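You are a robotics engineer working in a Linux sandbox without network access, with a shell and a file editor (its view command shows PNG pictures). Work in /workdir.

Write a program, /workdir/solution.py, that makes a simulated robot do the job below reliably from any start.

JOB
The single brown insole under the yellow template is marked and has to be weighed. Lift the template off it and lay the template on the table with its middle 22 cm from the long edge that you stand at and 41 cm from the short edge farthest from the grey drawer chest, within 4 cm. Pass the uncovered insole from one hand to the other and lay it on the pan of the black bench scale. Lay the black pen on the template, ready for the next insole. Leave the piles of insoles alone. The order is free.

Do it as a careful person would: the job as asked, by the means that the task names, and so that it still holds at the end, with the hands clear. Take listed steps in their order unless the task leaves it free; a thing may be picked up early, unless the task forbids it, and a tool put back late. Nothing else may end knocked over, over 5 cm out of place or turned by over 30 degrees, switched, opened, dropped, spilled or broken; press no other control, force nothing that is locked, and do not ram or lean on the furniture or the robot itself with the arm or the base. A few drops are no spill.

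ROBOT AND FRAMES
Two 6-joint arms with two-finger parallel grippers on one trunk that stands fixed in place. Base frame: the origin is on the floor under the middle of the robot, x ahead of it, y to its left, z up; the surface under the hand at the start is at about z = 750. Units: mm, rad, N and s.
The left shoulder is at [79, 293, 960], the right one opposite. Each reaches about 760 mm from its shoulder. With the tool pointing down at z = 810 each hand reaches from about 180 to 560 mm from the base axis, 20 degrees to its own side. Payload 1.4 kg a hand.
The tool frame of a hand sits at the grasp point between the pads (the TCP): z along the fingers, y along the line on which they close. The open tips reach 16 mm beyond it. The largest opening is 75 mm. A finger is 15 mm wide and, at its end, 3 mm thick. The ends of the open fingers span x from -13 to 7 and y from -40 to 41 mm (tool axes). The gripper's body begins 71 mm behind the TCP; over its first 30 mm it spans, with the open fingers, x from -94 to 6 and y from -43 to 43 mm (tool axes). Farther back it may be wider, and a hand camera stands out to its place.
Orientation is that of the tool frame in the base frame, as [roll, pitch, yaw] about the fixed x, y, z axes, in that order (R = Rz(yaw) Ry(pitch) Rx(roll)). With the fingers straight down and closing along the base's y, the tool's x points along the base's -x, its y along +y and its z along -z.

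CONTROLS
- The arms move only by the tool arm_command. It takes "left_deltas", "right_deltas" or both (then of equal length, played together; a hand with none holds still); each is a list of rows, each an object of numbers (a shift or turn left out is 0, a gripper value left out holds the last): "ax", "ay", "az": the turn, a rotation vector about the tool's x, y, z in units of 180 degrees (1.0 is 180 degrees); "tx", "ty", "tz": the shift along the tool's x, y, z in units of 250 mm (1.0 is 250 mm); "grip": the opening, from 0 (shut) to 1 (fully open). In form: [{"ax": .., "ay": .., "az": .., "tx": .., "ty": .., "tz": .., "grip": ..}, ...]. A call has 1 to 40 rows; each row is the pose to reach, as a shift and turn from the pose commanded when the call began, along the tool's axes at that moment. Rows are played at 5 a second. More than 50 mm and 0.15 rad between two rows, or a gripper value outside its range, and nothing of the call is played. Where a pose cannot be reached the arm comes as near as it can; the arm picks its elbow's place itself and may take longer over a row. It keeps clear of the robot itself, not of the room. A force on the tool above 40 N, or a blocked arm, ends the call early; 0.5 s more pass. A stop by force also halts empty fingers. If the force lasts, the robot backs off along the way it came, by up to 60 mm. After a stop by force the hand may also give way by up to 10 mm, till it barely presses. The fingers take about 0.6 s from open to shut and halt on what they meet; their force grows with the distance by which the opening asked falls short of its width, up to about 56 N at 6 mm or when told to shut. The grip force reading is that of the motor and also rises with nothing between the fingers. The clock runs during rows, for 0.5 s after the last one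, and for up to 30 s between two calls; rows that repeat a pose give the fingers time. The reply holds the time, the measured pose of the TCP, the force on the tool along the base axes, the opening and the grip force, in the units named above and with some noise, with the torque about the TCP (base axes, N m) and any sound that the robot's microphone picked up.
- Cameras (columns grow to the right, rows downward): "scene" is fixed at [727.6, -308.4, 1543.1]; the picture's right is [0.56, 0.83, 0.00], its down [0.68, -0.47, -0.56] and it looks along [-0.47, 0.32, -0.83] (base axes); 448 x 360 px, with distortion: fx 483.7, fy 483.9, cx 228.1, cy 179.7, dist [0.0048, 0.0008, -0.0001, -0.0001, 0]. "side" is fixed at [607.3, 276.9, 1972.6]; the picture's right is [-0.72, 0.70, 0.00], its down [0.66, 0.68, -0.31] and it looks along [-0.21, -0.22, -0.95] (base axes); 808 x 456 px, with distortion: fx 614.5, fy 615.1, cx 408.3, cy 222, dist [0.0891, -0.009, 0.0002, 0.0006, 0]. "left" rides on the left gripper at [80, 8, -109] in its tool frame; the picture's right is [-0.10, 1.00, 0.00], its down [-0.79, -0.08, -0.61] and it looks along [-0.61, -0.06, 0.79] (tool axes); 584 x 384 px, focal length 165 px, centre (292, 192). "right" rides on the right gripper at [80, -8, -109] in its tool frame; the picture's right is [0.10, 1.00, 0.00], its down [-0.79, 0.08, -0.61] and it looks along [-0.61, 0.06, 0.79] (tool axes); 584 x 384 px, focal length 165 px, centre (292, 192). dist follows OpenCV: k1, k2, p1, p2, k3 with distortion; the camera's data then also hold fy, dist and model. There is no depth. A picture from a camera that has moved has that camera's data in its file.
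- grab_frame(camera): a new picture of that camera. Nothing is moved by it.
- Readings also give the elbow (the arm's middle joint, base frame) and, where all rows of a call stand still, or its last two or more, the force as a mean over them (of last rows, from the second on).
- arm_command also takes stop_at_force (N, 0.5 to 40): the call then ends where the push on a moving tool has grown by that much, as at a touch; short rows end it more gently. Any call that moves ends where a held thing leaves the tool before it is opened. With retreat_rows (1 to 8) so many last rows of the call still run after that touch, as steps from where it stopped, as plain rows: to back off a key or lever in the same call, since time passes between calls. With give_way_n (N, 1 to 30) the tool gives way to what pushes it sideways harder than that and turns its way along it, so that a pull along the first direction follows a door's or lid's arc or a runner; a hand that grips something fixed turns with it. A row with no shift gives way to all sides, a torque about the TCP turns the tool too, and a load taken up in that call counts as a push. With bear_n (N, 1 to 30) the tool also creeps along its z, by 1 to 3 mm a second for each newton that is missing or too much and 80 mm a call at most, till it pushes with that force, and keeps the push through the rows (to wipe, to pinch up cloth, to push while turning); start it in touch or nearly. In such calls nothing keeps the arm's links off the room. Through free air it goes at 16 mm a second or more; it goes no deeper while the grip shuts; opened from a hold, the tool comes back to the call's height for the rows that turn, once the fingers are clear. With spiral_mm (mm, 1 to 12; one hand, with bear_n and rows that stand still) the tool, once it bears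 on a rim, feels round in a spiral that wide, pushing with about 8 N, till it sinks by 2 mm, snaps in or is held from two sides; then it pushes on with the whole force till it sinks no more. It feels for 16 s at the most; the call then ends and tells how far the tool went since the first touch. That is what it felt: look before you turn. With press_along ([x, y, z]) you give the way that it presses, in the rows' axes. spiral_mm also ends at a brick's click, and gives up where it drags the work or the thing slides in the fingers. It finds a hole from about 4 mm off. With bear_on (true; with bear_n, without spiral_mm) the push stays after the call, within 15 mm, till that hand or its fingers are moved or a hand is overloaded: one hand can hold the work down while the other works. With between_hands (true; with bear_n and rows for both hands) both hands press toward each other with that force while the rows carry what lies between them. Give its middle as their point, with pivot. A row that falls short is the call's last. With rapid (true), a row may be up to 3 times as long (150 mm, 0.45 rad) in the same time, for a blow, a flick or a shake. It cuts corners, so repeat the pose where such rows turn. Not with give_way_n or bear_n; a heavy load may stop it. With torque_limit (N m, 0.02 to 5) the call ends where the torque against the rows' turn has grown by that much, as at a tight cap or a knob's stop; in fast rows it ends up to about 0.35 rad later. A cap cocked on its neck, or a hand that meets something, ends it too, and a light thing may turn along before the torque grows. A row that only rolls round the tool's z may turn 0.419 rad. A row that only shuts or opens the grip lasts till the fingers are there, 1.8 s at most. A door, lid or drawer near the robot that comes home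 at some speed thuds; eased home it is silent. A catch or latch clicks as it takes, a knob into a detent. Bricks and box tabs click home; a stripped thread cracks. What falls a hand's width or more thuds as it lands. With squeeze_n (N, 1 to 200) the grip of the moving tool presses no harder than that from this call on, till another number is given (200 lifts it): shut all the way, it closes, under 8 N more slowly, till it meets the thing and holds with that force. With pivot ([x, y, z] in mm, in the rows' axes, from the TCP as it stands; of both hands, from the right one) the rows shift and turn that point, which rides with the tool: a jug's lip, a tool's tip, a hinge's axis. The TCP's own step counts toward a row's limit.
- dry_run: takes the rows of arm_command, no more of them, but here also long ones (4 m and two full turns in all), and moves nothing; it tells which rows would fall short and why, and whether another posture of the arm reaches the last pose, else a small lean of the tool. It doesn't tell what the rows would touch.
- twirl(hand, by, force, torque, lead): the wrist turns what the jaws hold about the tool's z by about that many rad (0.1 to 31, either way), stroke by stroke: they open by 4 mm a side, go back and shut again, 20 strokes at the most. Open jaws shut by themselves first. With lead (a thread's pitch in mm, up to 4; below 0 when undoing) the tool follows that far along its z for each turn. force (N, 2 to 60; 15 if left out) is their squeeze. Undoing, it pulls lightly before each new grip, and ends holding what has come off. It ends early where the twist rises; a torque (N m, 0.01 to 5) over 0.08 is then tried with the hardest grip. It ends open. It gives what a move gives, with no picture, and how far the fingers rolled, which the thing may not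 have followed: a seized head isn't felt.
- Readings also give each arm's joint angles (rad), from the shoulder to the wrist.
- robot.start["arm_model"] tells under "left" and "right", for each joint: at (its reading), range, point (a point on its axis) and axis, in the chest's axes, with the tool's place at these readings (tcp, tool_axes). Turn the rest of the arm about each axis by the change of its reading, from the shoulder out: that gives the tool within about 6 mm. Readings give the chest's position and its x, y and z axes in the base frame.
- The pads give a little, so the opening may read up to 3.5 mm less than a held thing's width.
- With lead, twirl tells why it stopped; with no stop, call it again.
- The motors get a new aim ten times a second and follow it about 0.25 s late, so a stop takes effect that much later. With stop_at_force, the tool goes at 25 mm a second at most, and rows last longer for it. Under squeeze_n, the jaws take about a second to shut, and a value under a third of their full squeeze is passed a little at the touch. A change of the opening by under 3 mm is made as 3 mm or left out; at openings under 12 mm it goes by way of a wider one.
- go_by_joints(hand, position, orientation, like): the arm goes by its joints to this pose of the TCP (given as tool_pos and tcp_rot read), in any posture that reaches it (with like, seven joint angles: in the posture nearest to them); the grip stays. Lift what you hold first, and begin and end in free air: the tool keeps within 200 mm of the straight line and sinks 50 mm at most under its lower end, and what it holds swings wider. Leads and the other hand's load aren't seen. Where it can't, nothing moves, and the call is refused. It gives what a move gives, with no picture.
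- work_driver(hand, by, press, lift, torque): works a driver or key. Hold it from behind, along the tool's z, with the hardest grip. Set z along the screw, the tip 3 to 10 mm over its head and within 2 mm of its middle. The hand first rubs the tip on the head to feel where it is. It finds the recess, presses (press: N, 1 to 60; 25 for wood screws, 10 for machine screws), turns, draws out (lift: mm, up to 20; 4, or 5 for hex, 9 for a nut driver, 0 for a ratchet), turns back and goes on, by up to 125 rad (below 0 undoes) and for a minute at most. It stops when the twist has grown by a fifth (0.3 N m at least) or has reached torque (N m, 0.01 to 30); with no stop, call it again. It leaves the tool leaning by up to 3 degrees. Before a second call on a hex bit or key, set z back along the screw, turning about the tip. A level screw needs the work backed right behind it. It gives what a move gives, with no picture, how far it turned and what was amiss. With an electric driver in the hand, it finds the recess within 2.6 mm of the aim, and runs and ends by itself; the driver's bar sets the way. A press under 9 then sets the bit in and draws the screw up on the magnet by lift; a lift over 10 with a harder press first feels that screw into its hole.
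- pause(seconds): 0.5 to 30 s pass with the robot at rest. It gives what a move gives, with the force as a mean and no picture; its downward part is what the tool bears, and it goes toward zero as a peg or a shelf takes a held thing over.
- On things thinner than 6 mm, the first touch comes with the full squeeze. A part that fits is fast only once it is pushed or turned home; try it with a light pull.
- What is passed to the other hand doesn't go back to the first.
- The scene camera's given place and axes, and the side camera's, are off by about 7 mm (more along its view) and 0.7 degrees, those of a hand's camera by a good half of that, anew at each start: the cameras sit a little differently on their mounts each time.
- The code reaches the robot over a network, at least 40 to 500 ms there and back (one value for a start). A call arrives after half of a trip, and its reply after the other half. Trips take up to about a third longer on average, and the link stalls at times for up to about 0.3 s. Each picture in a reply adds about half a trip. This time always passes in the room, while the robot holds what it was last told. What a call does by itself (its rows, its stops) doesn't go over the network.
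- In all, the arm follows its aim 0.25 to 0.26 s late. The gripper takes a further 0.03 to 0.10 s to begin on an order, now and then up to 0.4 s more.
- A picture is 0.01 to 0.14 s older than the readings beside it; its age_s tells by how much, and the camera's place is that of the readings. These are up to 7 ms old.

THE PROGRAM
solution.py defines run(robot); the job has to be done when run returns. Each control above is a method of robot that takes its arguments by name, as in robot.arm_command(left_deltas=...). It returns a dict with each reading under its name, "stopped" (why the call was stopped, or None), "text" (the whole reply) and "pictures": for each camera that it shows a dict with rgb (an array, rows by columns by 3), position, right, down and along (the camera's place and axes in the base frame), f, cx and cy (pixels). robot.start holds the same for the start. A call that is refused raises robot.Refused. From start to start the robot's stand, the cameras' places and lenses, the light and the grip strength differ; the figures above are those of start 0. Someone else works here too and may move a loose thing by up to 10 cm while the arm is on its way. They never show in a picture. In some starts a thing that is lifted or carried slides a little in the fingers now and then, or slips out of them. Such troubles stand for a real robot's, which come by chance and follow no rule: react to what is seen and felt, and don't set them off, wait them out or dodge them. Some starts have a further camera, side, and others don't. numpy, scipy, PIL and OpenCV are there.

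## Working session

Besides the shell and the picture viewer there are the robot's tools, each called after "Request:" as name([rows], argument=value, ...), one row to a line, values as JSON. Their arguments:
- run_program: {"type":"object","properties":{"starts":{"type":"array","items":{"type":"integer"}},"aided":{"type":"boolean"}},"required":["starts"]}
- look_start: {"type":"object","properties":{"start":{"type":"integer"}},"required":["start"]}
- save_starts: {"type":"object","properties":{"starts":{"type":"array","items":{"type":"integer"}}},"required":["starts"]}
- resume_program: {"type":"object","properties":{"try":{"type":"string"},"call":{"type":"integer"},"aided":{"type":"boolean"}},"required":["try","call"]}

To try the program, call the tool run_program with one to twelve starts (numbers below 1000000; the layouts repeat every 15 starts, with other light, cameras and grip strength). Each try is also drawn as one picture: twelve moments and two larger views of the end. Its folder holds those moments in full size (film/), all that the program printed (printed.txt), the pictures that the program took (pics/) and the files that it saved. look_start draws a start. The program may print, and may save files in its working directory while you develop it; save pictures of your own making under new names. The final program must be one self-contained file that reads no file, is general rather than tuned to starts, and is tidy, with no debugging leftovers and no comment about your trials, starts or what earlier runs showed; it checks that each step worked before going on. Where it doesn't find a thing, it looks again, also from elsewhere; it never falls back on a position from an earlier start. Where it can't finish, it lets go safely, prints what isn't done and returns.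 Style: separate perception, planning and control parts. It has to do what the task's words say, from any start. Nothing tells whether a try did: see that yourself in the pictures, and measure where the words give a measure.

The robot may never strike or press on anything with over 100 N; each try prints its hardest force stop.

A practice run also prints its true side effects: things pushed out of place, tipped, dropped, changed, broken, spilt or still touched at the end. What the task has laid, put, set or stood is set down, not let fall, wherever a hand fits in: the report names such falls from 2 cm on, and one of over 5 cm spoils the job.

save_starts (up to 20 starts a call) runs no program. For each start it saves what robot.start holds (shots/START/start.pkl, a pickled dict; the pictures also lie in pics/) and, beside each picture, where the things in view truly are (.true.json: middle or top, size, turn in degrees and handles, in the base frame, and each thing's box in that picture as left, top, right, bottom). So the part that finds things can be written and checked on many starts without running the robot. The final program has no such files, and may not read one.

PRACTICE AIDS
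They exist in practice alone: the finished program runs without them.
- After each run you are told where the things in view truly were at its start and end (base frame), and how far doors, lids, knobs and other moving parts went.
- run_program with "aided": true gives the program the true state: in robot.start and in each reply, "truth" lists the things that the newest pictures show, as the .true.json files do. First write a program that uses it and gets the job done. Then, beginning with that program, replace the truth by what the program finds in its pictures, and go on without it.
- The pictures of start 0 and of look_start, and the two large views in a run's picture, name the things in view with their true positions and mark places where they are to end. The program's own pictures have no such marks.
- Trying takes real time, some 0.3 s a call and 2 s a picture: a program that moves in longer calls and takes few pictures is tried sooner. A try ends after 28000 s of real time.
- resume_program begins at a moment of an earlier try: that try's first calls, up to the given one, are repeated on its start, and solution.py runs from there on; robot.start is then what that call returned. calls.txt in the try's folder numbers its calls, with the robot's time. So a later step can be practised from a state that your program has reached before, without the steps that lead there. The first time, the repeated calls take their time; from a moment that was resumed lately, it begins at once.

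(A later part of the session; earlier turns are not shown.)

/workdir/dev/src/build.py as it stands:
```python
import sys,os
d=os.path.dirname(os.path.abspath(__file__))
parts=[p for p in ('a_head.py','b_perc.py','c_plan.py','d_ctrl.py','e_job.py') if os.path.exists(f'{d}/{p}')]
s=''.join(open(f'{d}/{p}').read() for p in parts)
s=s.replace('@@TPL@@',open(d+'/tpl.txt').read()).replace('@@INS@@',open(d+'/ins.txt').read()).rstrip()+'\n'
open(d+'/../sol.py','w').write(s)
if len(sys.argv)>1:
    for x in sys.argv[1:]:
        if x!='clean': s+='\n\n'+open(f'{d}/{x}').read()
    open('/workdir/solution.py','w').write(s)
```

Request:
run_program(starts=[107,109], aided=true)

```text
start 107: the program ran to its end; ended at 392 s after 286 calls; force stops 0; side effects: none; picture: runs/016_start107/film.png
truly, at the start (base frame, mm): left marking template middle [608.0, 63.0, 759.0], turned -45.0 degrees; table marking spot top [587.0, -120.0, 750.0], turned -135.0 degrees; right insole middle [616.0, 64.0, 756.0], turned -45.0 degrees; bench scale pan top [486.0, -260.0, 768.0], turned -135.0 degrees; pen middle [412.0, -47.0, 755.0], turned -108.0 degrees; bench scale tare button middle [374.0, -226.0, 769.0], slid to -0.0 (shut 0.0, open 2.0); bench scale middle [474.0, -247.0, 759.0], turned -135.0 degrees; marked left insole middle [379.0, -514.0, 805.0], turned 136.0 degrees; marked left insole middle [379.0, -524.0, 818.0], turned 132.0 degrees; marked left insole middle [381.0, -531.0, 824.0], turned 131.0 degrees; marked left insole middle [385.0, -528.0, 812.0], turned 132.0 degrees; marked left insole middle [394.0, -502.0, 768.0], turned 137.0 degrees; marked left insole middle [389.0, -517.0, 793.0], turned 136.0 degrees; marked left insole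 middle [391.0, -522.0, 799.0], turned 135.0 degrees; marked left insole middle [398.0, -521.0, 787.0], turned 138.0 degrees; marked left insole middle [400.0, -517.0, 775.0], turned 136.0 degrees
truly, at the end (base frame, mm): left marking template middle [577.0, -91.0, 755.0], turned -45.0 degrees; table marking spot top [587.0, -120.0, 750.0], turned -135.0 degrees; right insole middle [479.0, -261.0, 773.0], turned -138.0 degrees; bench scale pan top [486.0, -260.0, 768.0], turned -135.0 degrees; pen middle [597.0, -98.0, 764.0], turned 150.0 degrees; marked left insole middle [381.0, -531.0, 824.0], turned 131.0 degrees; marked left insole middle [379.0, -524.0, 818.0], turned 132.0 degrees; marked left insole middle [379.0, -514.0, 805.0], turned 136.0 degrees; marked left insole middle [385.0, -528.0, 812.0], turned 132.0 degrees; marked left insole middle [391.0, -522.0, 799.0], turned 135.0 degrees; marked left insole middle [389.0, -517.0, 793.0], turned 136.0 degrees; marked left insole middle [398.0, -521.0, 787.0], turned 138.0 degrees; marked left insole middle [394.0, -502.0, 768.0], turned 137.0 degrees; marked left insole middle [406.0, -520.0, 781.0], turned 138.0 degrees; marked left insole middle [400.0, -517.0, 775.0], turned 136.0 degrees; bench scale tare button middle [374.0, -226.0, 769.0], slid to -0.0 (shut 0.0, open 2.0)
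truly, parts that move: bench scale tare button slides from 0 (shut) to 2 (open) mm: -0 at the start, -0 to -0 on the way, -0 at the end
Setback in passing the insole from hand to hand onto the scale: the insole has moved.
Done: laying the template at its place on the table
Done: passing the insole from hand to hand onto the scale
Done: laying the pen on the template

start 109: the program ran to its end; ended at 300 s after 266 calls; force stops 0; side effects: none; picture: runs/016_start109/film.png
truly, at the start (base frame, mm): left marking template middle [572.0, 98.0, 759.0], turned -45.0 degrees; table marking spot top [552.0, -85.0, 750.0], turned -135.0 degrees; right insole middle [580.0, 99.0, 756.0], turned -45.0 degrees; bench scale pan top [451.0, -225.0, 768.0], turned -135.0 degrees; pen middle [376.0, -11.0, 755.0], turned -108.0 degrees; bench scale tare button middle [339.0, -190.0, 769.0], slid to -0.0 (shut 0.0, open 2.0); bench scale middle [438.0, -212.0, 759.0], turned -135.0 degrees; marked left insole middle [344.0, -479.0, 805.0], turned 136.0 degrees; marked left insole middle [344.0, -489.0, 818.0], turned 132.0 degrees; marked left insole middle [346.0, -495.0, 824.0], turned 131.0 degrees; marked left insole middle [359.0, -467.0, 768.0], turned 137.0 degrees; marked left insole middle [354.0, -482.0, 793.0], turned 136.0 degrees; marked left insole middle [349.0, -492.0, 812.0], turned 132.0 degrees; marked left insole middle [356.0, -487.0, 799.0], turned 135.0 degrees; marked left insole middle [362.0, -486.0, 787.0], turned 138.0 degrees; marked left insole middle [365.0, -482.0, 775.0], turned 136.0 degrees
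truly, at the end (base frame, mm): left marking template middle [551.0, -46.0, 755.0], turned -45.0 degrees; table marking spot top [552.0, -85.0, 750.0], turned -135.0 degrees; right insole middle [453.0, -225.0, 773.0], turned -137.0 degrees; bench scale pan top [451.0, -225.0, 768.0], turned -135.0 degrees; pen middle [564.0, -60.0, 764.0], turned -45.0 degrees; marked left insole middle [346.0, -495.0, 824.0], turned 131.0 degrees; marked left insole middle [344.0, -489.0, 818.0], turned 132.0 degrees; marked left insole middle [344.0, -479.0, 805.0], turned 136.0 degrees; marked left insole middle [349.0, -492.0, 812.0], turned 132.0 degrees; marked left insole middle [356.0, -487.0, 799.0], turned 135.0 degrees; marked left insole middle [354.0, -482.0, 793.0], turned 136.0 degrees; marked left insole middle [362.0, -486.0, 787.0], turned 138.0 degrees; marked left insole middle [370.0, -485.0, 781.0], turned 138.0 degrees; marked left insole middle [359.0, -467.0, 768.0], turned 137.0 degrees; marked left insole middle [365.0, -482.0, 775.0], turned 136.0 degrees; marked left insole middle [371.0, -476.0, 761.0], turned 142.0 degrees
truly, parts that move: bench scale tare button slides from 0 (shut) to 2 (open) mm: -0 at the start, -0 to -0 on the way, -0 at the end
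Setback in laying the template at its place on the table: the fingers are not astride the template.
Done: laying the template at its place on the table
Done: passing the insole from hand to hand onto the scale
Done: laying the pen on the template
```

```bash
cd /workdir; ls; ls dev dev/src; wc -l dev/src/*.py; ls -d /workdir/tries/* 2>/dev/null | tail -5
```

```text
dev
pics
runs
shots
solution.py
start0
dev:
ba.py
base.py
c1.py
crop.py
data.py
e1.py
e2.py
e3.py
e4.py
e5.py
e6.py
e7.py
e8.py
e9.py
f1.py
f2.py
f3.py
fing.py
g1.py
g2.py
g3.py
k1.py
k2.py
kin.py
lib.py
mk.sh
mont.py
o1.py
o2.py
out
q1.py
q2.py
sol.py
src
srv.py
summ.py
sumr.py
t1.py
t10.py
t2.py
t3.py
t4.py
t5.py
t6.py
t7.py
t8.py
t9.py
tile.py
tr.sh
trk.py
v1.py
vl.py
vp.py

dev/src:
a_head.py
b_perc.py
build.py
c_plan.py
d_ctrl.py
e_job.py
ed.py
ins.txt
tpl.txt
x_slide.py
z_dbg.py
   85 dev/src/a_head.py
  479 dev/src/b_perc.py
   10 dev/src/build.py
  188 dev/src/c_plan.py
  182 dev/src/d_ctrl.py
  383 dev/src/e_job.py
    5 dev/src/ed.py
   10 dev/src/x_slide.py
   45 dev/src/z_dbg.py
 1387 total
```

```bash
cd /workdir/dev; cat src/a_head.py; cat build.py; cat src/z_dbg.py; cat src/x_slide.py; cat tr.sh
```

```text
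"""Uncover the marked insole, pass it from hand to hand onto the scale, and lay the pen on the template.

Lengths are in mm. A pose is a 4 x 4 matrix, in the base frame unless said otherwise. Headings,
yaws and tilts are in degrees, rotation vectors in rad.
"""
from copy import copy
from dataclasses import dataclass, replace
from itertools import chain, product
from typing import Callable

import cv2
import numpy as np
from numpy.linalg import inv, norm
from scipy.spatial.transform import Rotation

TABLE_Z = 750.0
FROM_LONG_EDGE = 220.0      # where the template's middle belongs
FROM_SHORT_EDGE = 410.0
PAN_Z = TABLE_Z + 18.0
PAN_OFFSET = 18.0           # from the scale's middle to the pan's, away from the display


class Setback(Exception):
    """A step did not work; it may be tried again."""


class OutOfReach(Setback):
    """No arm gets to the pose."""


# ======================================================================================
# Geometry
# ======================================================================================

def rot(vector):
    return cv2.Rodrigues(np.asarray(vector, float))[0]


def rotvec(matrix):
    return Rotation.from_matrix(matrix).as_rotvec()


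def pose(position=(0, 0, 0), rotation=np.eye(3)):
    result = np.eye(4)
    result[:3, :3], result[:3, 3] = rotation, position
    return result


def flat_pose(xy, z, yaw):
    return pose([xy[0], xy[1], z], rot([0, 0, np.radians(yaw)]))


def raised(frame, height):
    return pose([0, 0, height]) @ frame


def apply(frame, points):
    return np.asarray(points) @ frame[:3, :3].T + frame[:3, 3]


def direction(yaw):
    return np.array([np.cos(np.radians(yaw)), np.sin(np.radians(yaw))])


def bearing(vector):
    return np.degrees(np.arctan2(vector[1], vector[0]))


def yaw_of(frame):
    return bearing(frame[:2, 0])


def levelled(frame):
    return flat_pose(frame[:2, 3], frame[2, 3], yaw_of(frame))


def angle_between(one, other):
    return np.degrees(norm(rotvec(one[:3, :3] @ other[:3, :3].T)))


def apart(one, other):
    """Horizontal distance between two poses."""
    return norm(one[:2, 3] - other[:2, 3])


import pickle as _pk, traceback as _tb
np.set_printoptions(precision=1,suppress=True,linewidth=200)
_LOG=[];_TXT=[];_J=[None];_PICS=[]
def _w(*a): _TXT.append('%6.1f '%_J[0].link.readings['clock']+' '.join(str(x) for x in a))
def _d(M): return '%s %s'%(M[:3,3],np.degrees(Rotation.from_matrix(M[:3,:3]).as_euler('xyz')))
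def _wrap(name,f):
    g=globals()[name]
    def h(*a,**k):
        r=g(*a,**k);f(r,*a,**k);return r
    globals()[name]=h
def _wrapm(c,name,f,pre=False):
    g=getattr(c,name)
    def h(*a,**k):
        if pre: f(*a,**k);return g(*a,**k)
        r=g(*a,**k);f(r,*a,**k);return r
    setattr(c,name,h)
def _fit(r,v,t,g,*a,**k): _w('  fit',getattr(v,'n',''),t.name,'%.2f w%.2f'%(r.quality,r.width),_d(r.pose));_LOG.append(('fit',v.n,t.name,v.camera.copy(),g,r.pose,r.quality,r.width))
_wrap('fit',_fit)
_wrap('search',lambda r,v,t,*a,**k:_w('  search',v.n,t.name,*['%.2f %s %d;'%(x.quality,x.pose[:2,3],round(yaw_of(x.pose))) for x in r]))
_wrap('fit_mount',lambda r,v,n,o:_w('  mount %.2f'%r.quality,r.pose[:3,3]-n[:3,3]))
_wrap('long_edge',lambda r,*a:_w('  long',r and '%s %.1f %.0f'%(r.point,bearing(r.normal),r.length)))
_wrap('short_edge',lambda r,*a:_w('  short',r and '%s %.1f %.0f'%(r.point,bearing(r.normal),r.length)))
_wrap('crowding',lambda r,*a:_w('crowd %.2f %.2f'%tuple(r)))
_wrap('template_goal',lambda r,*a:_w('goal',_d(r)))
_wrap('plan_handover',lambda r,*a:_w('spot',_d(r)))
_wrap('plan_move',lambda r,*a:_w('plan',r[0].side,r[1].x,r[1].heading,r[1].tilt,_d(r[2])))
def _view(self,camera):
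    r=self.robot.grab_frame(camera=camera);v=View(r['pictures'][camera]);v.n=len(_PICS);p=dict(r['pictures'][camera])
    _PICS.append((camera,p,{k:x for k,x in self.readings.items() if k not in('pictures','text','truth','arm_model')},[a.mount.pose for a in _J[0].arms],r.get('truth')));return v
Link.view=_view
def _play(r,s,t,*a,**k): _w('    mv',s.side[0],s.tip,'err',s.tool[:3,3]-t[:3,3],'F',np.array(s.reading('force')),'o',s.reading('opening'),s.reading('grasp_force'),(r or '')[:70],'OOR' if 'out of reach' in s.link.readings['text'] else '',[l for l in s.link.readings['text'].split('\n') if 'sound' in l or 'clear' in l] or '')
_wrapm(Arm,'play',_play)
_wrapm(Arm,'touch_down',lambda r,s,d:_w('touch',r,s.tip))
_wrapm(Job,'follow',lambda r,s,a,t,*x:_w(' follow',t.name,r))
_wrapm(Job,'inspect_load',lambda r,s,a:_w(' load',a.load.thing.name,_d(inv(a.load.in_hand)@inv(tool_pose((0,0,0),a.load.grip.heading,a.load.grip.tilt))),a.reading('opening'),a.reading('grasp_force')))
for _n in('measure_table','calibrate','pick','carry','set_down','check_template','check_insole','check_pen','hand_over','recover','seize'): _wrapm(Job,_n,lambda *a,_n=_n,**k:_w('==',_n),True)
_wrapm(Job,'__init__',lambda r,s,*a:_J.__setitem__(0,s))
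_print=print
def print(*a): _w('PRINT',*a);_print(*a)
_run=run
def run(robot):
    try: _run(robot)
    except Exception: _print(_tb.format_exc()[-900:])
    finally:
        open('trace.txt','w').write('\n'.join(_TXT)+'\n');_pk.dump((_LOG,_PICS),open('log.pkl','wb'))
TEMPLATE_GRIP=TEMPLATE_END_GRIP
_li=Job.lay_insole
def _lay(self):
    if self.tries[INSOLE]==1:
        arm,view=self.locate(INSOLE,[self.left])
        self.reach_down(arm,INSOLE,replace(FINGERTIP,y=-8,roll=15,tilt=42))
        arm.slide(80*levelled(self.places[INSOLE])[:3,1])
        _w('SLID')
    _li(self)
Job.lay_insole=_lay
#!/bin/bash
# tr.sh run_start t0 t1 [mv]
f=$(ls /workdir/runs/*$1*/trace.txt | tail -1)
awk -v a=$2 -v b=$3 '$1>=a && $1<=b' $f | { if [ -z "$4" ]; then grep -v '  mv'; else cat; fi; } | cut -c1-170cat: build.py: No such file or directory
```

```bash
cd /workdir/dev; cat src/b_perc.py
```

```text
# ======================================================================================
# Perception: pictures and colours
# ======================================================================================

def sample(image, pixels):
    pixels = pixels.astype(np.float32)
    return cv2.remap(image, pixels[..., 0], pixels[..., 1], cv2.INTER_LINEAR,
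                     borderMode=cv2.BORDER_REPLICATE)


def white_balanced(rgb):
    """The picture without its colour cast, taking the steel table for grey."""
    rgb = rgb.astype(np.float32)
    high, low = rgb.max(-1), rgb.min(-1)
    grey = (low > 80) & (high < 250) & (high - low < 0.17 * high)
    if grey.sum() < 500:
        return rgb
    cast = np.median(rgb[grey] / rgb[grey].mean(-1, keepdims=True), axis=0)
    return np.where(low[..., None] > 250, rgb, rgb / cast).astype(np.float32)


class View:
    """A picture with its camera's pose and lens; `free` marks the pixels that show the room."""

    def __init__(self, picture):
        self.rgb = white_balanced(picture["rgb"])
        axes = np.array([picture["right"], picture["down"], picture["along"]]).T
        self.camera = pose(picture["position"], Rotation.from_matrix(axes).as_matrix())
        self.focal = np.array([picture["f"], picture.get("fy", picture["f"])])
        self.centre = np.array([picture["cx"], picture["cy"]]) - 0.5
        self.radial = picture.get("dist", (0.0, 0.0))[:2]
        self.free = np.zeros(self.rgb.shape[:2], np.float32)
        self.free[3:-3, 3:-3] = 1

    def within(self, frame):
        """The same view, with `frame` in the place of the base frame."""
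        other = copy(self)
        other.camera = inv(frame) @ self.camera
        return other

    def project(self, points, frame=np.eye(4)):
        """Pixels of points given in `frame`; those behind the camera fall outside the picture."""
        local = apply(inv(self.camera) @ frame, points)
        ray = local[..., :2] / np.maximum(local[..., 2:], 1e-3)
        square = np.minimum((ray * ray).sum(-1, keepdims=True), 1.5)
        ray = ray * (1 + self.radial[0] * square + self.radial[1] * square ** 2)
        return np.clip(ray * self.focal + self.centre, -3000, 3000)

    def from_above(self, centre, half, z, step):
        """A square of the plane at height z as seen from above (columns along x, rows along y):
        its colours, which of them are in view, and the points they belong to."""
        offsets = step * np.arange(-int(half / step), int(half / step) + 1)
        xy = np.stack(np.meshgrid(centre[0] + offsets, centre[1] + offsets), -1)
        pixels = self.project(np.dstack([xy, np.full(xy.shape[:2], z)]))
        return sample(self.rgb, pixels), sample(self.free, pixels) > 0.5, xy


def disc(size):
    return cv2.getStructuringElement(cv2.MORPH_ELLIPSE, (size, size))


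def yellowness(rgb):
    r, g, b = np.moveaxis(rgb, -1, 0)
    return np.clip(((g - b) - 0.75 * (r - g)) / (r + g + b + 150) / 0.12, 0, 1.2)


def warmth(rgb):
    return np.clip((rgb[..., 0] - rgb[..., 2]) / (rgb[..., 0] + rgb[..., 2] + 60) / 0.2, 0, 1.2)


def redness(rgb):
    """High on the floor and on cardboard, low on all that lies on the table."""
    red, green = np.moveaxis(cv2.blur(rgb, (3, 3)), -1, 0)[:2]
    return np.clip(((red - green) / (red + green + 10) - 0.135) / 0.05, 0, 1)


def brownness(rgb):
    return warmth(rgb) * np.clip(1.3 - 1.6 * yellowness(rgb), 0, 1)


def brown_patch(rgb):
    return np.minimum(1.6 * brownness(rgb), 1) * (1 - redness(rgb))


def darkness(rgb):
    return -np.log(rgb.max(-1) + 20)


def black_patch(rgb):
    """Colourless and much darker than the table near by."""
    shade = rgb.max(-1)
    near = cv2.blur(cv2.dilate(cv2.medianBlur(shade, 5), disc(15)), (9, 9))
    return np.clip((0.85 - shade / np.maximum(near, 90)) / 0.4, 0, 1) * (1 - np.minimum(2 * warmth(rgb), 1))


def black_streak(rgb):
    """Thin, dark, and with table or template on both sides."""
    shade = rgb.max(-1)
    level = cv2.morphologyEx(shade, cv2.MORPH_CLOSE, disc(13))
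    ground = cv2.medianBlur(np.clip(rgb, 0, 255).astype(np.uint8), 15).astype(np.float32)
    contrast = np.clip((1 - shade / (level + 1)) / 0.5, 0, 1)
    return contrast * np.clip((ground.max(-1) - 55) / 30, 0, 1) * np.clip(1.5 - 3 * brownness(ground), 0, 1)


# ======================================================================================
# Perception: the things' shapes
# ======================================================================================

class Outline:
    """A flat thing, as counter-clockwise rings of corners in its own frame. A corner is
    (x, y, top z, bottom z), with a fifth number where its bottom stands out in y."""

    SPACING = 4.0

    def __init__(self, *rings):
        rings = [np.array([(*corner, 0)[:5] for corner in ring], float) for ring in rings]
        self.tops = [ring[:, :3] for ring in rings]
        self.bottoms = [np.c_[ring[:, 0], ring[:, 1] + ring[:, 4], ring[:, 3]] for ring in rings]
        self.radius = max(norm(top[:, :2], axis=1).max() for top in self.tops)
        samples = []
        for top, bottom in zip(self.tops, self.bottoms):
            for this in range(len(top)):
                side = top[this] - top[this - 1]
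                count = round(norm(side[:2]) / self.SPACING)
                for back in (np.arange(count) + 0.5) / max(count, 1):
                    samples.append((top[this] - back * side,
                                    bottom[this] - back * (bottom[this] - bottom[this - 1]),
                                    side / norm(side)))
        self.upper, self.lower, self.tangent = np.moveaxis(np.array(samples), 1, 0)

    def silhouette(self, view, frame):
        """The rim as the view shows it: points, their pixels, outward normals and weights."""
        eye = apply(inv(frame), view.camera[:3, 3])
        flank_seen = (np.cross(self.tangent, self.upper - self.lower) * (eye - self.upper)).sum(1) > 0
        points = np.where(flank_seen[:, None], self.lower, self.upper)
        pixels = view.project(points, frame)
        along = view.project(points + self.tangent, frame) - pixels
        length = norm(along, axis=1) + 1e-9
        normals = np.c_[-along[:, 1], along[:, 0]] / length[:, None]
        body = np.zeros(view.free.shape, np.uint8)
        for top, bottom in zip(self.tops, self.bottoms):
            a, b = (np.round(16 * view.project(ring, frame)).astype(np.int32) for ring in (top, bottom))
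            cv2.fillPoly(body, [a], 255, shift=4)
            for flank in np.stack([a, np.roll(a, -1, 0), np.roll(b, -1, 0), b], 1):
                cv2.fillConvexPoly(body, flank, 255, shift=4)
        seen = (sample(view.free, pixels[None])[0] > 0.5) & (sample(body, (pixels + 2 * normals)[None])[0] < 128)
        return points[seen], pixels[seen], normals[seen], np.minimum(length[seen] * self.SPACING / 3, 1)

    def kernel(self, yaw, step, band, solid, width):
        """A filter that weighs the inside (all of it if solid, else a band) against a band outside."""
        half = int((self.radius + band) / step) + 2
        mask = np.zeros((2 * half + 1, 2 * half + 1), np.uint8)
        for top in self.tops:
            corners = apply(flat_pose((0, 0), 0, yaw), top * [1, width, 1])[:, :2] / step + half
            cv2.fillPoly(mask, [np.round(16 * corners).astype(np.int32)], 1, shift=4)
        brush = disc(2 * round(band / step) + 1)
        inside = mask if solid else mask - cv2.erode(mask, brush)
        outside = cv2.dilate(mask, brush) - mask
        return (inside / inside.sum() - outside / outside.sum()).astype(np.float32)


def rounded_rectangle(length, width, radius):
    return [(*(np.sign(direction(45 + quarter)) * [length / 2 - radius, width / 2 - radius]
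               + radius * direction(quarter + part)), 0, 0)
            for quarter in (0, 90, 180, 270) for part in (0, 30, 60, 90)]


def rod(*sections):
    """The ring of a round bar along x, from its (x, radius) sections."""
    def half(sections, sign):
        x, radius = sections[-1]
        return [(x, sign * radius, 0.1, -0.1) for x, radius in sections] + [(x, 0, radius, -radius)]

    return half(sections, -1) + half(sections[::-1], 1)


@dataclass(frozen=True, eq=False)
class Thing:
    name: str
    outline: Outline
    rest: float                 # height of its origin over what it lies on
    patch: Callable             # 1 on the thing and 0 round it, in a view from above
    rim: Callable               # falls off at its rim, in any picture
    band: float = 10.0
    solid: bool = True
    slender: bool = False       # too thin for a picture to tell how it leans
    least_match: float = 0.4    # of a search, to be worth a closer look
    least_fit: float = 0.7      # of a fit, to be believed


# The template and the insole have their x from heel to toe, the pen from tip to button.
TEMPLATE = Thing("template", Outline([
@@TPL@@
]), rest=8.0, patch=lambda rgb: np.minimum(1.5 * yellowness(rgb), 1), rim=yellowness)

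INSOLE = Thing("insole", Outline([
@@INS@@
]), rest=6.0, patch=brown_patch, rim=brownness)

UNCOVERED = replace(INSOLE, rim=warmth)     # the insole's rim while the template lies on it
HELD_INSOLE = replace(INSOLE, least_match=0.3, least_fit=0.55)     # squashed, and partly hidden
INSOLE_UNDER_TEMPLATE = pose([6, 7, -4])

PEN = Thing("pen", Outline(     # its black parts: cone and grip, core, button
    rod((-71.5, 1.3), (-56, 4.5), (-50, 5), (-22, 5)), rod((30, 3), (55.5, 3)), rod((64, 4.3), (74, 4.3)),
), rest=5.0, patch=black_streak, rim=darkness, band=8.0, slender=True, least_match=0.3, least_fit=0.55)

SCALE = Thing("scale", Outline(rounded_rectangle(220, 170, 20)), rest=PAN_Z - TABLE_Z,
              patch=black_patch, rim=darkness, solid=False, least_match=0.25, least_fit=0.45)
DISPLAY = [(x, y, 0) for x in range(-90, -64, 4) for y in range(-26, 27, 4)]    # on the scale


# ======================================================================================
# Perception: finding and fitting
# ======================================================================================

WIDE_REACHES = (16, 12, 10, 8, 6, 4, 3, 2, 2)   # pixels within which a fit seeks edges, round by round


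@dataclass
class Sighting:
    pose: np.ndarray
    quality: float              # 0 to 1
    width: float = 1.0          # under 1 where a grip squashes the thing


def search(view, thing, centre, radius, z, width=1.0):
    """The level poses at height z, within radius of centre, that match the picture; best first."""
    step = 2.0
    colours, seen, xy = view.from_above(centre, radius + thing.outline.radius + 2 * thing.band, z, step)
    evidence = ((thing.patch(colours) - 0.5 * (not thing.slender)) * seen).astype(np.float32)
    scores, yaws = 0.0, 0
    for yaw in range(0, 180, 3):
        kernel = thing.outline.kernel(yaw, step, thing.band, thing.solid, width)
        for turn, turned_kernel in ((0, kernel), (180, kernel[::-1, ::-1].copy())):
            match = cv2.matchTemplate(evidence, turned_kernel, cv2.TM_CCORR)
            scores, yaws = np.maximum(scores, match), np.where(match > scores, yaw + turn, yaws)
    border = len(kernel) // 2
    xy = xy[border:-border, border:-border]
    scores[norm(xy - centre, axis=2) > radius] = 0
    found = []
    while len(found) < 3 and scores.max() > thing.least_match:
        peak = np.unravel_index(scores.argmax(), scores.shape)
        found.append(Sighting(flat_pose(xy[peak], z, yaws[peak]), scores[peak], width))
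        scores[norm(xy - xy[peak], axis=2) < 50] = 0
    return found


def find_steps(feature, pixels, normals, reach):
    """How far along each normal the feature falls off most, and by how much."""
    offsets = np.arange(-reach - 2, reach + 2.01, 0.5)
    profiles = sample(feature, pixels[:, None] + offsets[None, :, None] * normals[:, None])
    step_filter = np.array([0.5, 1, 1, 0.6, 0, -0.6, -1, -1, -0.5]) / 3.1
    fall = np.lib.stride_tricks.sliding_window_view(profiles, 9, axis=1) @ step_filter
    offsets = offsets[4:-4]
    peak = np.clip(np.argmax(fall * (1 - 0.3 * (offsets / reach) ** 2), 1), 1, len(offsets) - 2)
    before, top, after = (fall[np.arange(len(fall)), peak + k] for k in (-1, 0, 1))
    between = np.clip(0.5 * (before - after) / np.minimum(before - 2 * top + after, -1e-6), -1, 1)
    return offsets[peak] + 0.5 * between, top


def adjust(misfit, values, spread, weights, softness):
    """One robust least-squares step on `values`, which are expected within `spread` of zero."""
    now = misfit(values)
    slopes = np.array([(misfit(values + 1e-3 * nudge) - now) / 1e-3 for nudge in np.diag(spread)]).T
    weights = weights / (softness ** 2 + now ** 2)
    normal = slopes.T @ (slopes * weights[:, None]) + np.eye(len(values))
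    return values - spread * np.linalg.solve(normal, slopes.T @ (weights * now) + values / spread)


def nudged(frame, values):
    return pose(frame[:3, 3] + values[:3], rot(values[3:6]) @ frame[:3, :3])


def fit(view, thing, guess, width=1.0, reaches=(14, 10, 6, 4, 3, 2, 2)):
    """The full pose near `guess` that lays the thing's rim on the edges in the picture."""
    feature = thing.rim(view.rgb)
    lean = 0.03 if thing.slender else 0.15
    spread = np.array([50, 50, 20, lean, lean, 0.5, 0.02 if width < 1 else 1e-4])
    values = np.zeros(7)

    def frame(v):
        return nudged(guess, v) @ np.diag([1, width + v[6], 1, 1])

    for reach in reaches:
        points, pixels, normals, weights = thing.outline.silhouette(view, frame(values))
        if len(points) < 12:
            return Sighting(guess, 0.0, width)
        grain = np.maximum(0.7 * view.focal[0] / norm(apply(frame(values), points) - view.camera[:3, 3], axis=1), 1)
        offsets, falls = find_steps(feature, pixels, normals * grain[:, None], reach)
        edges, clear = pixels + normals * (grain * offsets)[:, None], falls > 0.25

        def misfit(v):
            return ((view.project(points, frame(v)) - edges) * normals).sum(1) / grain

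        for _ in range(4):
            values = adjust(misfit, values, spread, weights * clear, max(0.6, reach / 3))
    agreed = clear & (abs(misfit(values)) < 1.2)
    quality = weights @ agreed / max(weights.sum(), 0.2 * len(thing.outline.upper))
    return Sighting(nudged(guess, values), quality, width + values[6])


def identify(view, thing, expected, z, radius=160.0, width=1.0):
    """The thing in a hand's view, at about height z and near its expected pose, or None."""
    guesses = [match.pose for match in search(view, thing, expected[:2, 3], radius, z, width)]
    too_high = 45 if thing.slender else 24      # the top of a pile is higher than that
    for guess in guesses + [expected]:
        found = fit(view, thing, guess, width, WIDE_REACHES)
        if found.quality > thing.least_fit and -30 < found.pose[2, 3] - z < too_high:
            return found
    return None


def level_by(view, sighting):
    """Turn a hand's view about its camera until the sighted thing lies level, and return the
    height at which that thing then lies."""
    eye = view.camera[:3, 3]
    turn = pose(eye) @ pose(rotation=rot(np.cross(sighting.pose[:3, 2], [0, 0, 1]))) @ pose(-eye)
    view.camera = turn @ view.camera
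    return (turn @ sighting.pose)[2, 3]


def pan_of(view, scale):
    """The pan's pose, with its x pointing away from the scale's pale green display."""
    def green(frame):
        return np.mean(sample(view.rgb, view.project(DISPLAY, frame)[None])[0] @ [-0.5, 1, -0.5])

    ends = (scale, scale @ flat_pose((0, 0), 0, 180))
    return levelled(max(ends, key=green) @ pose([PAN_OFFSET, 0, 0]))


def crowding(view, thing, tool, opening):
    """For the fingers at +y and -y of a tool pose, how much of the room they need is taken:
    at their tips by the template or the scale, higher up by a pile."""
    low = black_patch(view.rgb) > 0.6
    if thing is not TEMPLATE:
        low |= yellowness(view.rgb) > 0.6
    high = brown_patch(view.rgb) > 0.5

    def share(taken, sign, rises):
        points = [(6 - rise * across, sign * (opening / 2 + 8 + 0.29 * rise), 16 - rise)
                  for rise in rises for across in np.linspace(0, 1, 6)]
        return sample(taken * view.free, view.project(points, tool)[None]).mean()

    return [max(share(low, sign, (0, 5, 10)), share(high, sign, range(25, 56, 5))) for sign in (1, -1)]


# ======================================================================================
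# Perception: the table's edges
# ======================================================================================

@dataclass
class Edge:
    normal: np.ndarray          # points onto the table
    point: np.ndarray           # middle of the stretch that was seen
    length: float

    def depth(self, xy):
        """How far inside the edge a point lies."""
        return (np.asarray(xy) - self.point) @ self.normal


def table_rim(view, z=TABLE_Z):
    """Points where the steel top ends against the floor, with their inward directions."""
    colours, seen, xy = view.from_above((450, 100), 650, z, 2.0)
    smooth = cv2.blur(colours, (3, 3))
    outside = cv2.morphologyEx(((redness(colours) > 0.5) & seen).astype(np.uint8), cv2.MORPH_OPEN, disc(3))
    grey = (smooth.min(-1) > 60) & (warmth(smooth) < 0.35) & seen
    top = cv2.morphologyEx(grey.astype(np.uint8), cv2.MORPH_OPEN, disc(3))
    rim = (top > cv2.erode(top, disc(3))) & (cv2.dilate(outside, disc(11)) > 0)
    slope = cv2.GaussianBlur(top.astype(np.float32), (0, 0), 3)
    inward = np.dstack(np.gradient(slope)[::-1])[rim]
    return xy[rim], inward / (norm(inward, axis=1, keepdims=True) + 1e-9)


def straight_edge(points, inward, yaws):
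    """The longest straight stretch of rim whose inward direction has one of these yaws."""
    best = np.zeros((0, 2)), None
    for normal in map(direction, yaws):
        facing = points[inward @ normal > 0.9]
        if len(facing) > len(best[0]):
            depth = np.sort(facing @ normal)
            start = depth[np.argmax(np.searchsorted(depth, depth + 5) - np.arange(len(depth)))]
            on_line = facing[abs(facing @ normal - start - 2.5) <= 2.5]
            if len(on_line) > len(best[0]):
                best = on_line, normal
    on_line, rough = best
    if len(on_line) < 25:
        return None
    normal = np.linalg.svd(on_line - on_line.mean(0), full_matrices=False)[2][1]
    return Edge(normal * np.sign(normal @ rough), on_line.mean(0), 2.0 * len(on_line) / abs(rough).max())


def long_edge(rim):
    """The edge that the robot stands at."""
    edge = straight_edge(*rim, np.arange(-80, 81, 1.0))
    return edge if edge and edge.length > 150 and -450 < edge.depth((0, 0)) < 0 else None


def short_edge(rim, front, inner):
    """The edge at the robot's left, beyond the point `inner`; the drawer chest stands at the
    table's other end."""
    points, inward = rim
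    yaw = bearing(front.normal) - 90
    plausible = (front.depth(points) > 15) & ((inner - points) @ direction(yaw) > 60)
    edge = straight_edge(points[plausible], inward[plausible], yaw + np.arange(-6, 6.1, 1.0))
    return edge if edge and edge.length > 90 else None


# ======================================================================================
# Perception: the hand cameras
# ======================================================================================

# A finger's outline as its camera sees it, in the tool frame, with y from the finger's pad.
FINGER = np.array([(-31.3, 0.6, -17.5), (-5.1, -0.2, 13.9), (6.4, 0.7, 15.4), (4.8, 2.8, 18.6),
                   (5.5, 7.7, -11.5), (6.6, 21.1, -46.3)])
FINGER_SAMPLES = (12, 3, 1, 6, 12)
FINGER_ROOT = np.array([(6, 35, -71), (-60, 0, -60)])
GRIPPER_BODY = np.array(list(product((-94, 6), (-52, 52), (-66, -130))), float)


def nominal_mount(side):
    """The pose of a hand's camera in its tool frame, as the robot reckons with it."""
    sign = 1 if side == "left" else -1
    axes = [[-0.0975 * sign, -0.7869, -0.6093], [0.9952, -0.0771 * sign, -0.0596 * sign],
            [0, -0.6122, 0.7907]]
    return pose([80.2, 7.85 * sign, -109.2], Rotation.from_matrix(axes).as_matrix())


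def both_fingers(corners, opening):
    return [(corners + [0, opening / 2, 0]) * [1, sign, 1] for sign in (1, -1)]


def mask_gripper(view, tool, opening):
    """Take the pixels that the hand itself covers out of the view."""
    parts = both_fingers(np.vstack([FINGER, FINGER_ROOT]), opening) + [GRIPPER_BODY]
    covered = np.zeros(view.free.shape, np.uint8)
    for part in parts:
        pixels = np.round(view.project(part, tool)).astype(np.int32)
        cv2.fillPoly(covered, [cv2.convexHull(pixels) if part is GRIPPER_BODY else pixels], 1)
    view.free[cv2.dilate(covered, disc(5)) > 0] = 0


def fit_mount(view, nominal, opening):
    """Where the camera really sits on the hand, from the fingers' outline in its picture."""
    points, tangents = [], []
    for sign, corners in zip((1, -1), both_fingers(FINGER, opening)):
        for a, b, count in zip(corners, corners[1:], FINGER_SAMPLES):
            points += [a + (b - a) * (k + 0.5) / count for k in range(count)]
            tangents += [sign * (b - a) / norm(b - a)] * count
    points, tangents = np.array(points), np.array(tangents)

    def outline(values):
        tool = view.camera @ inv(nudged(nominal, values))
        pixels = view.project(points, tool)
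        along = view.project(points + 0.3 * tangents, tool) - pixels
        return pixels, np.c_[along[:, 1], -along[:, 0]] / norm(along, axis=1, keepdims=True)

    feature = darkness(view.rgb)
    smooth = cv2.GaussianBlur(feature, (0, 0), 1)
    shifts = np.array(list(product(range(-14, 15), repeat=2)), float)[:, None]
    mm_per_pixel = norm(nominal[:3, 3]) / view.focal[0]
    trials = []
    for forward in range(-15, 16, 3):
        pixels, normals = outline(np.r_[nominal[:3, 2] * forward, 0, 0, 0])
        falls = sample(smooth, pixels - 1.5 * normals + shifts) - sample(smooth, pixels + 1.5 * normals + shifts)
        scores = np.clip(falls, -0.1, 0.3).mean(1)
        trials.append((scores.max(), *(-mm_per_pixel * shifts[scores.argmax(), 0]), forward))
    values = np.r_[nominal[:3, :3] @ max(trials)[1:], 0, 0, 0]
    spread = np.array([5, 5, 5, 0.003, 0.003, 0.003])
    for reach in (4, 3, 2, 2):
        pixels, normals = outline(values)
        offsets, falls = find_steps(feature, pixels, normals, reach)
        edges = pixels + normals * offsets[:, None]
        values = adjust(lambda v: ((outline(v)[0] - edges) * normals).sum(1), values, spread,
                        2.5 * (falls > 0.15), 0.7)
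    return Sighting(nudged(nominal, values), np.mean((abs(offsets) < 0.8) & (falls > 0.15)))
```

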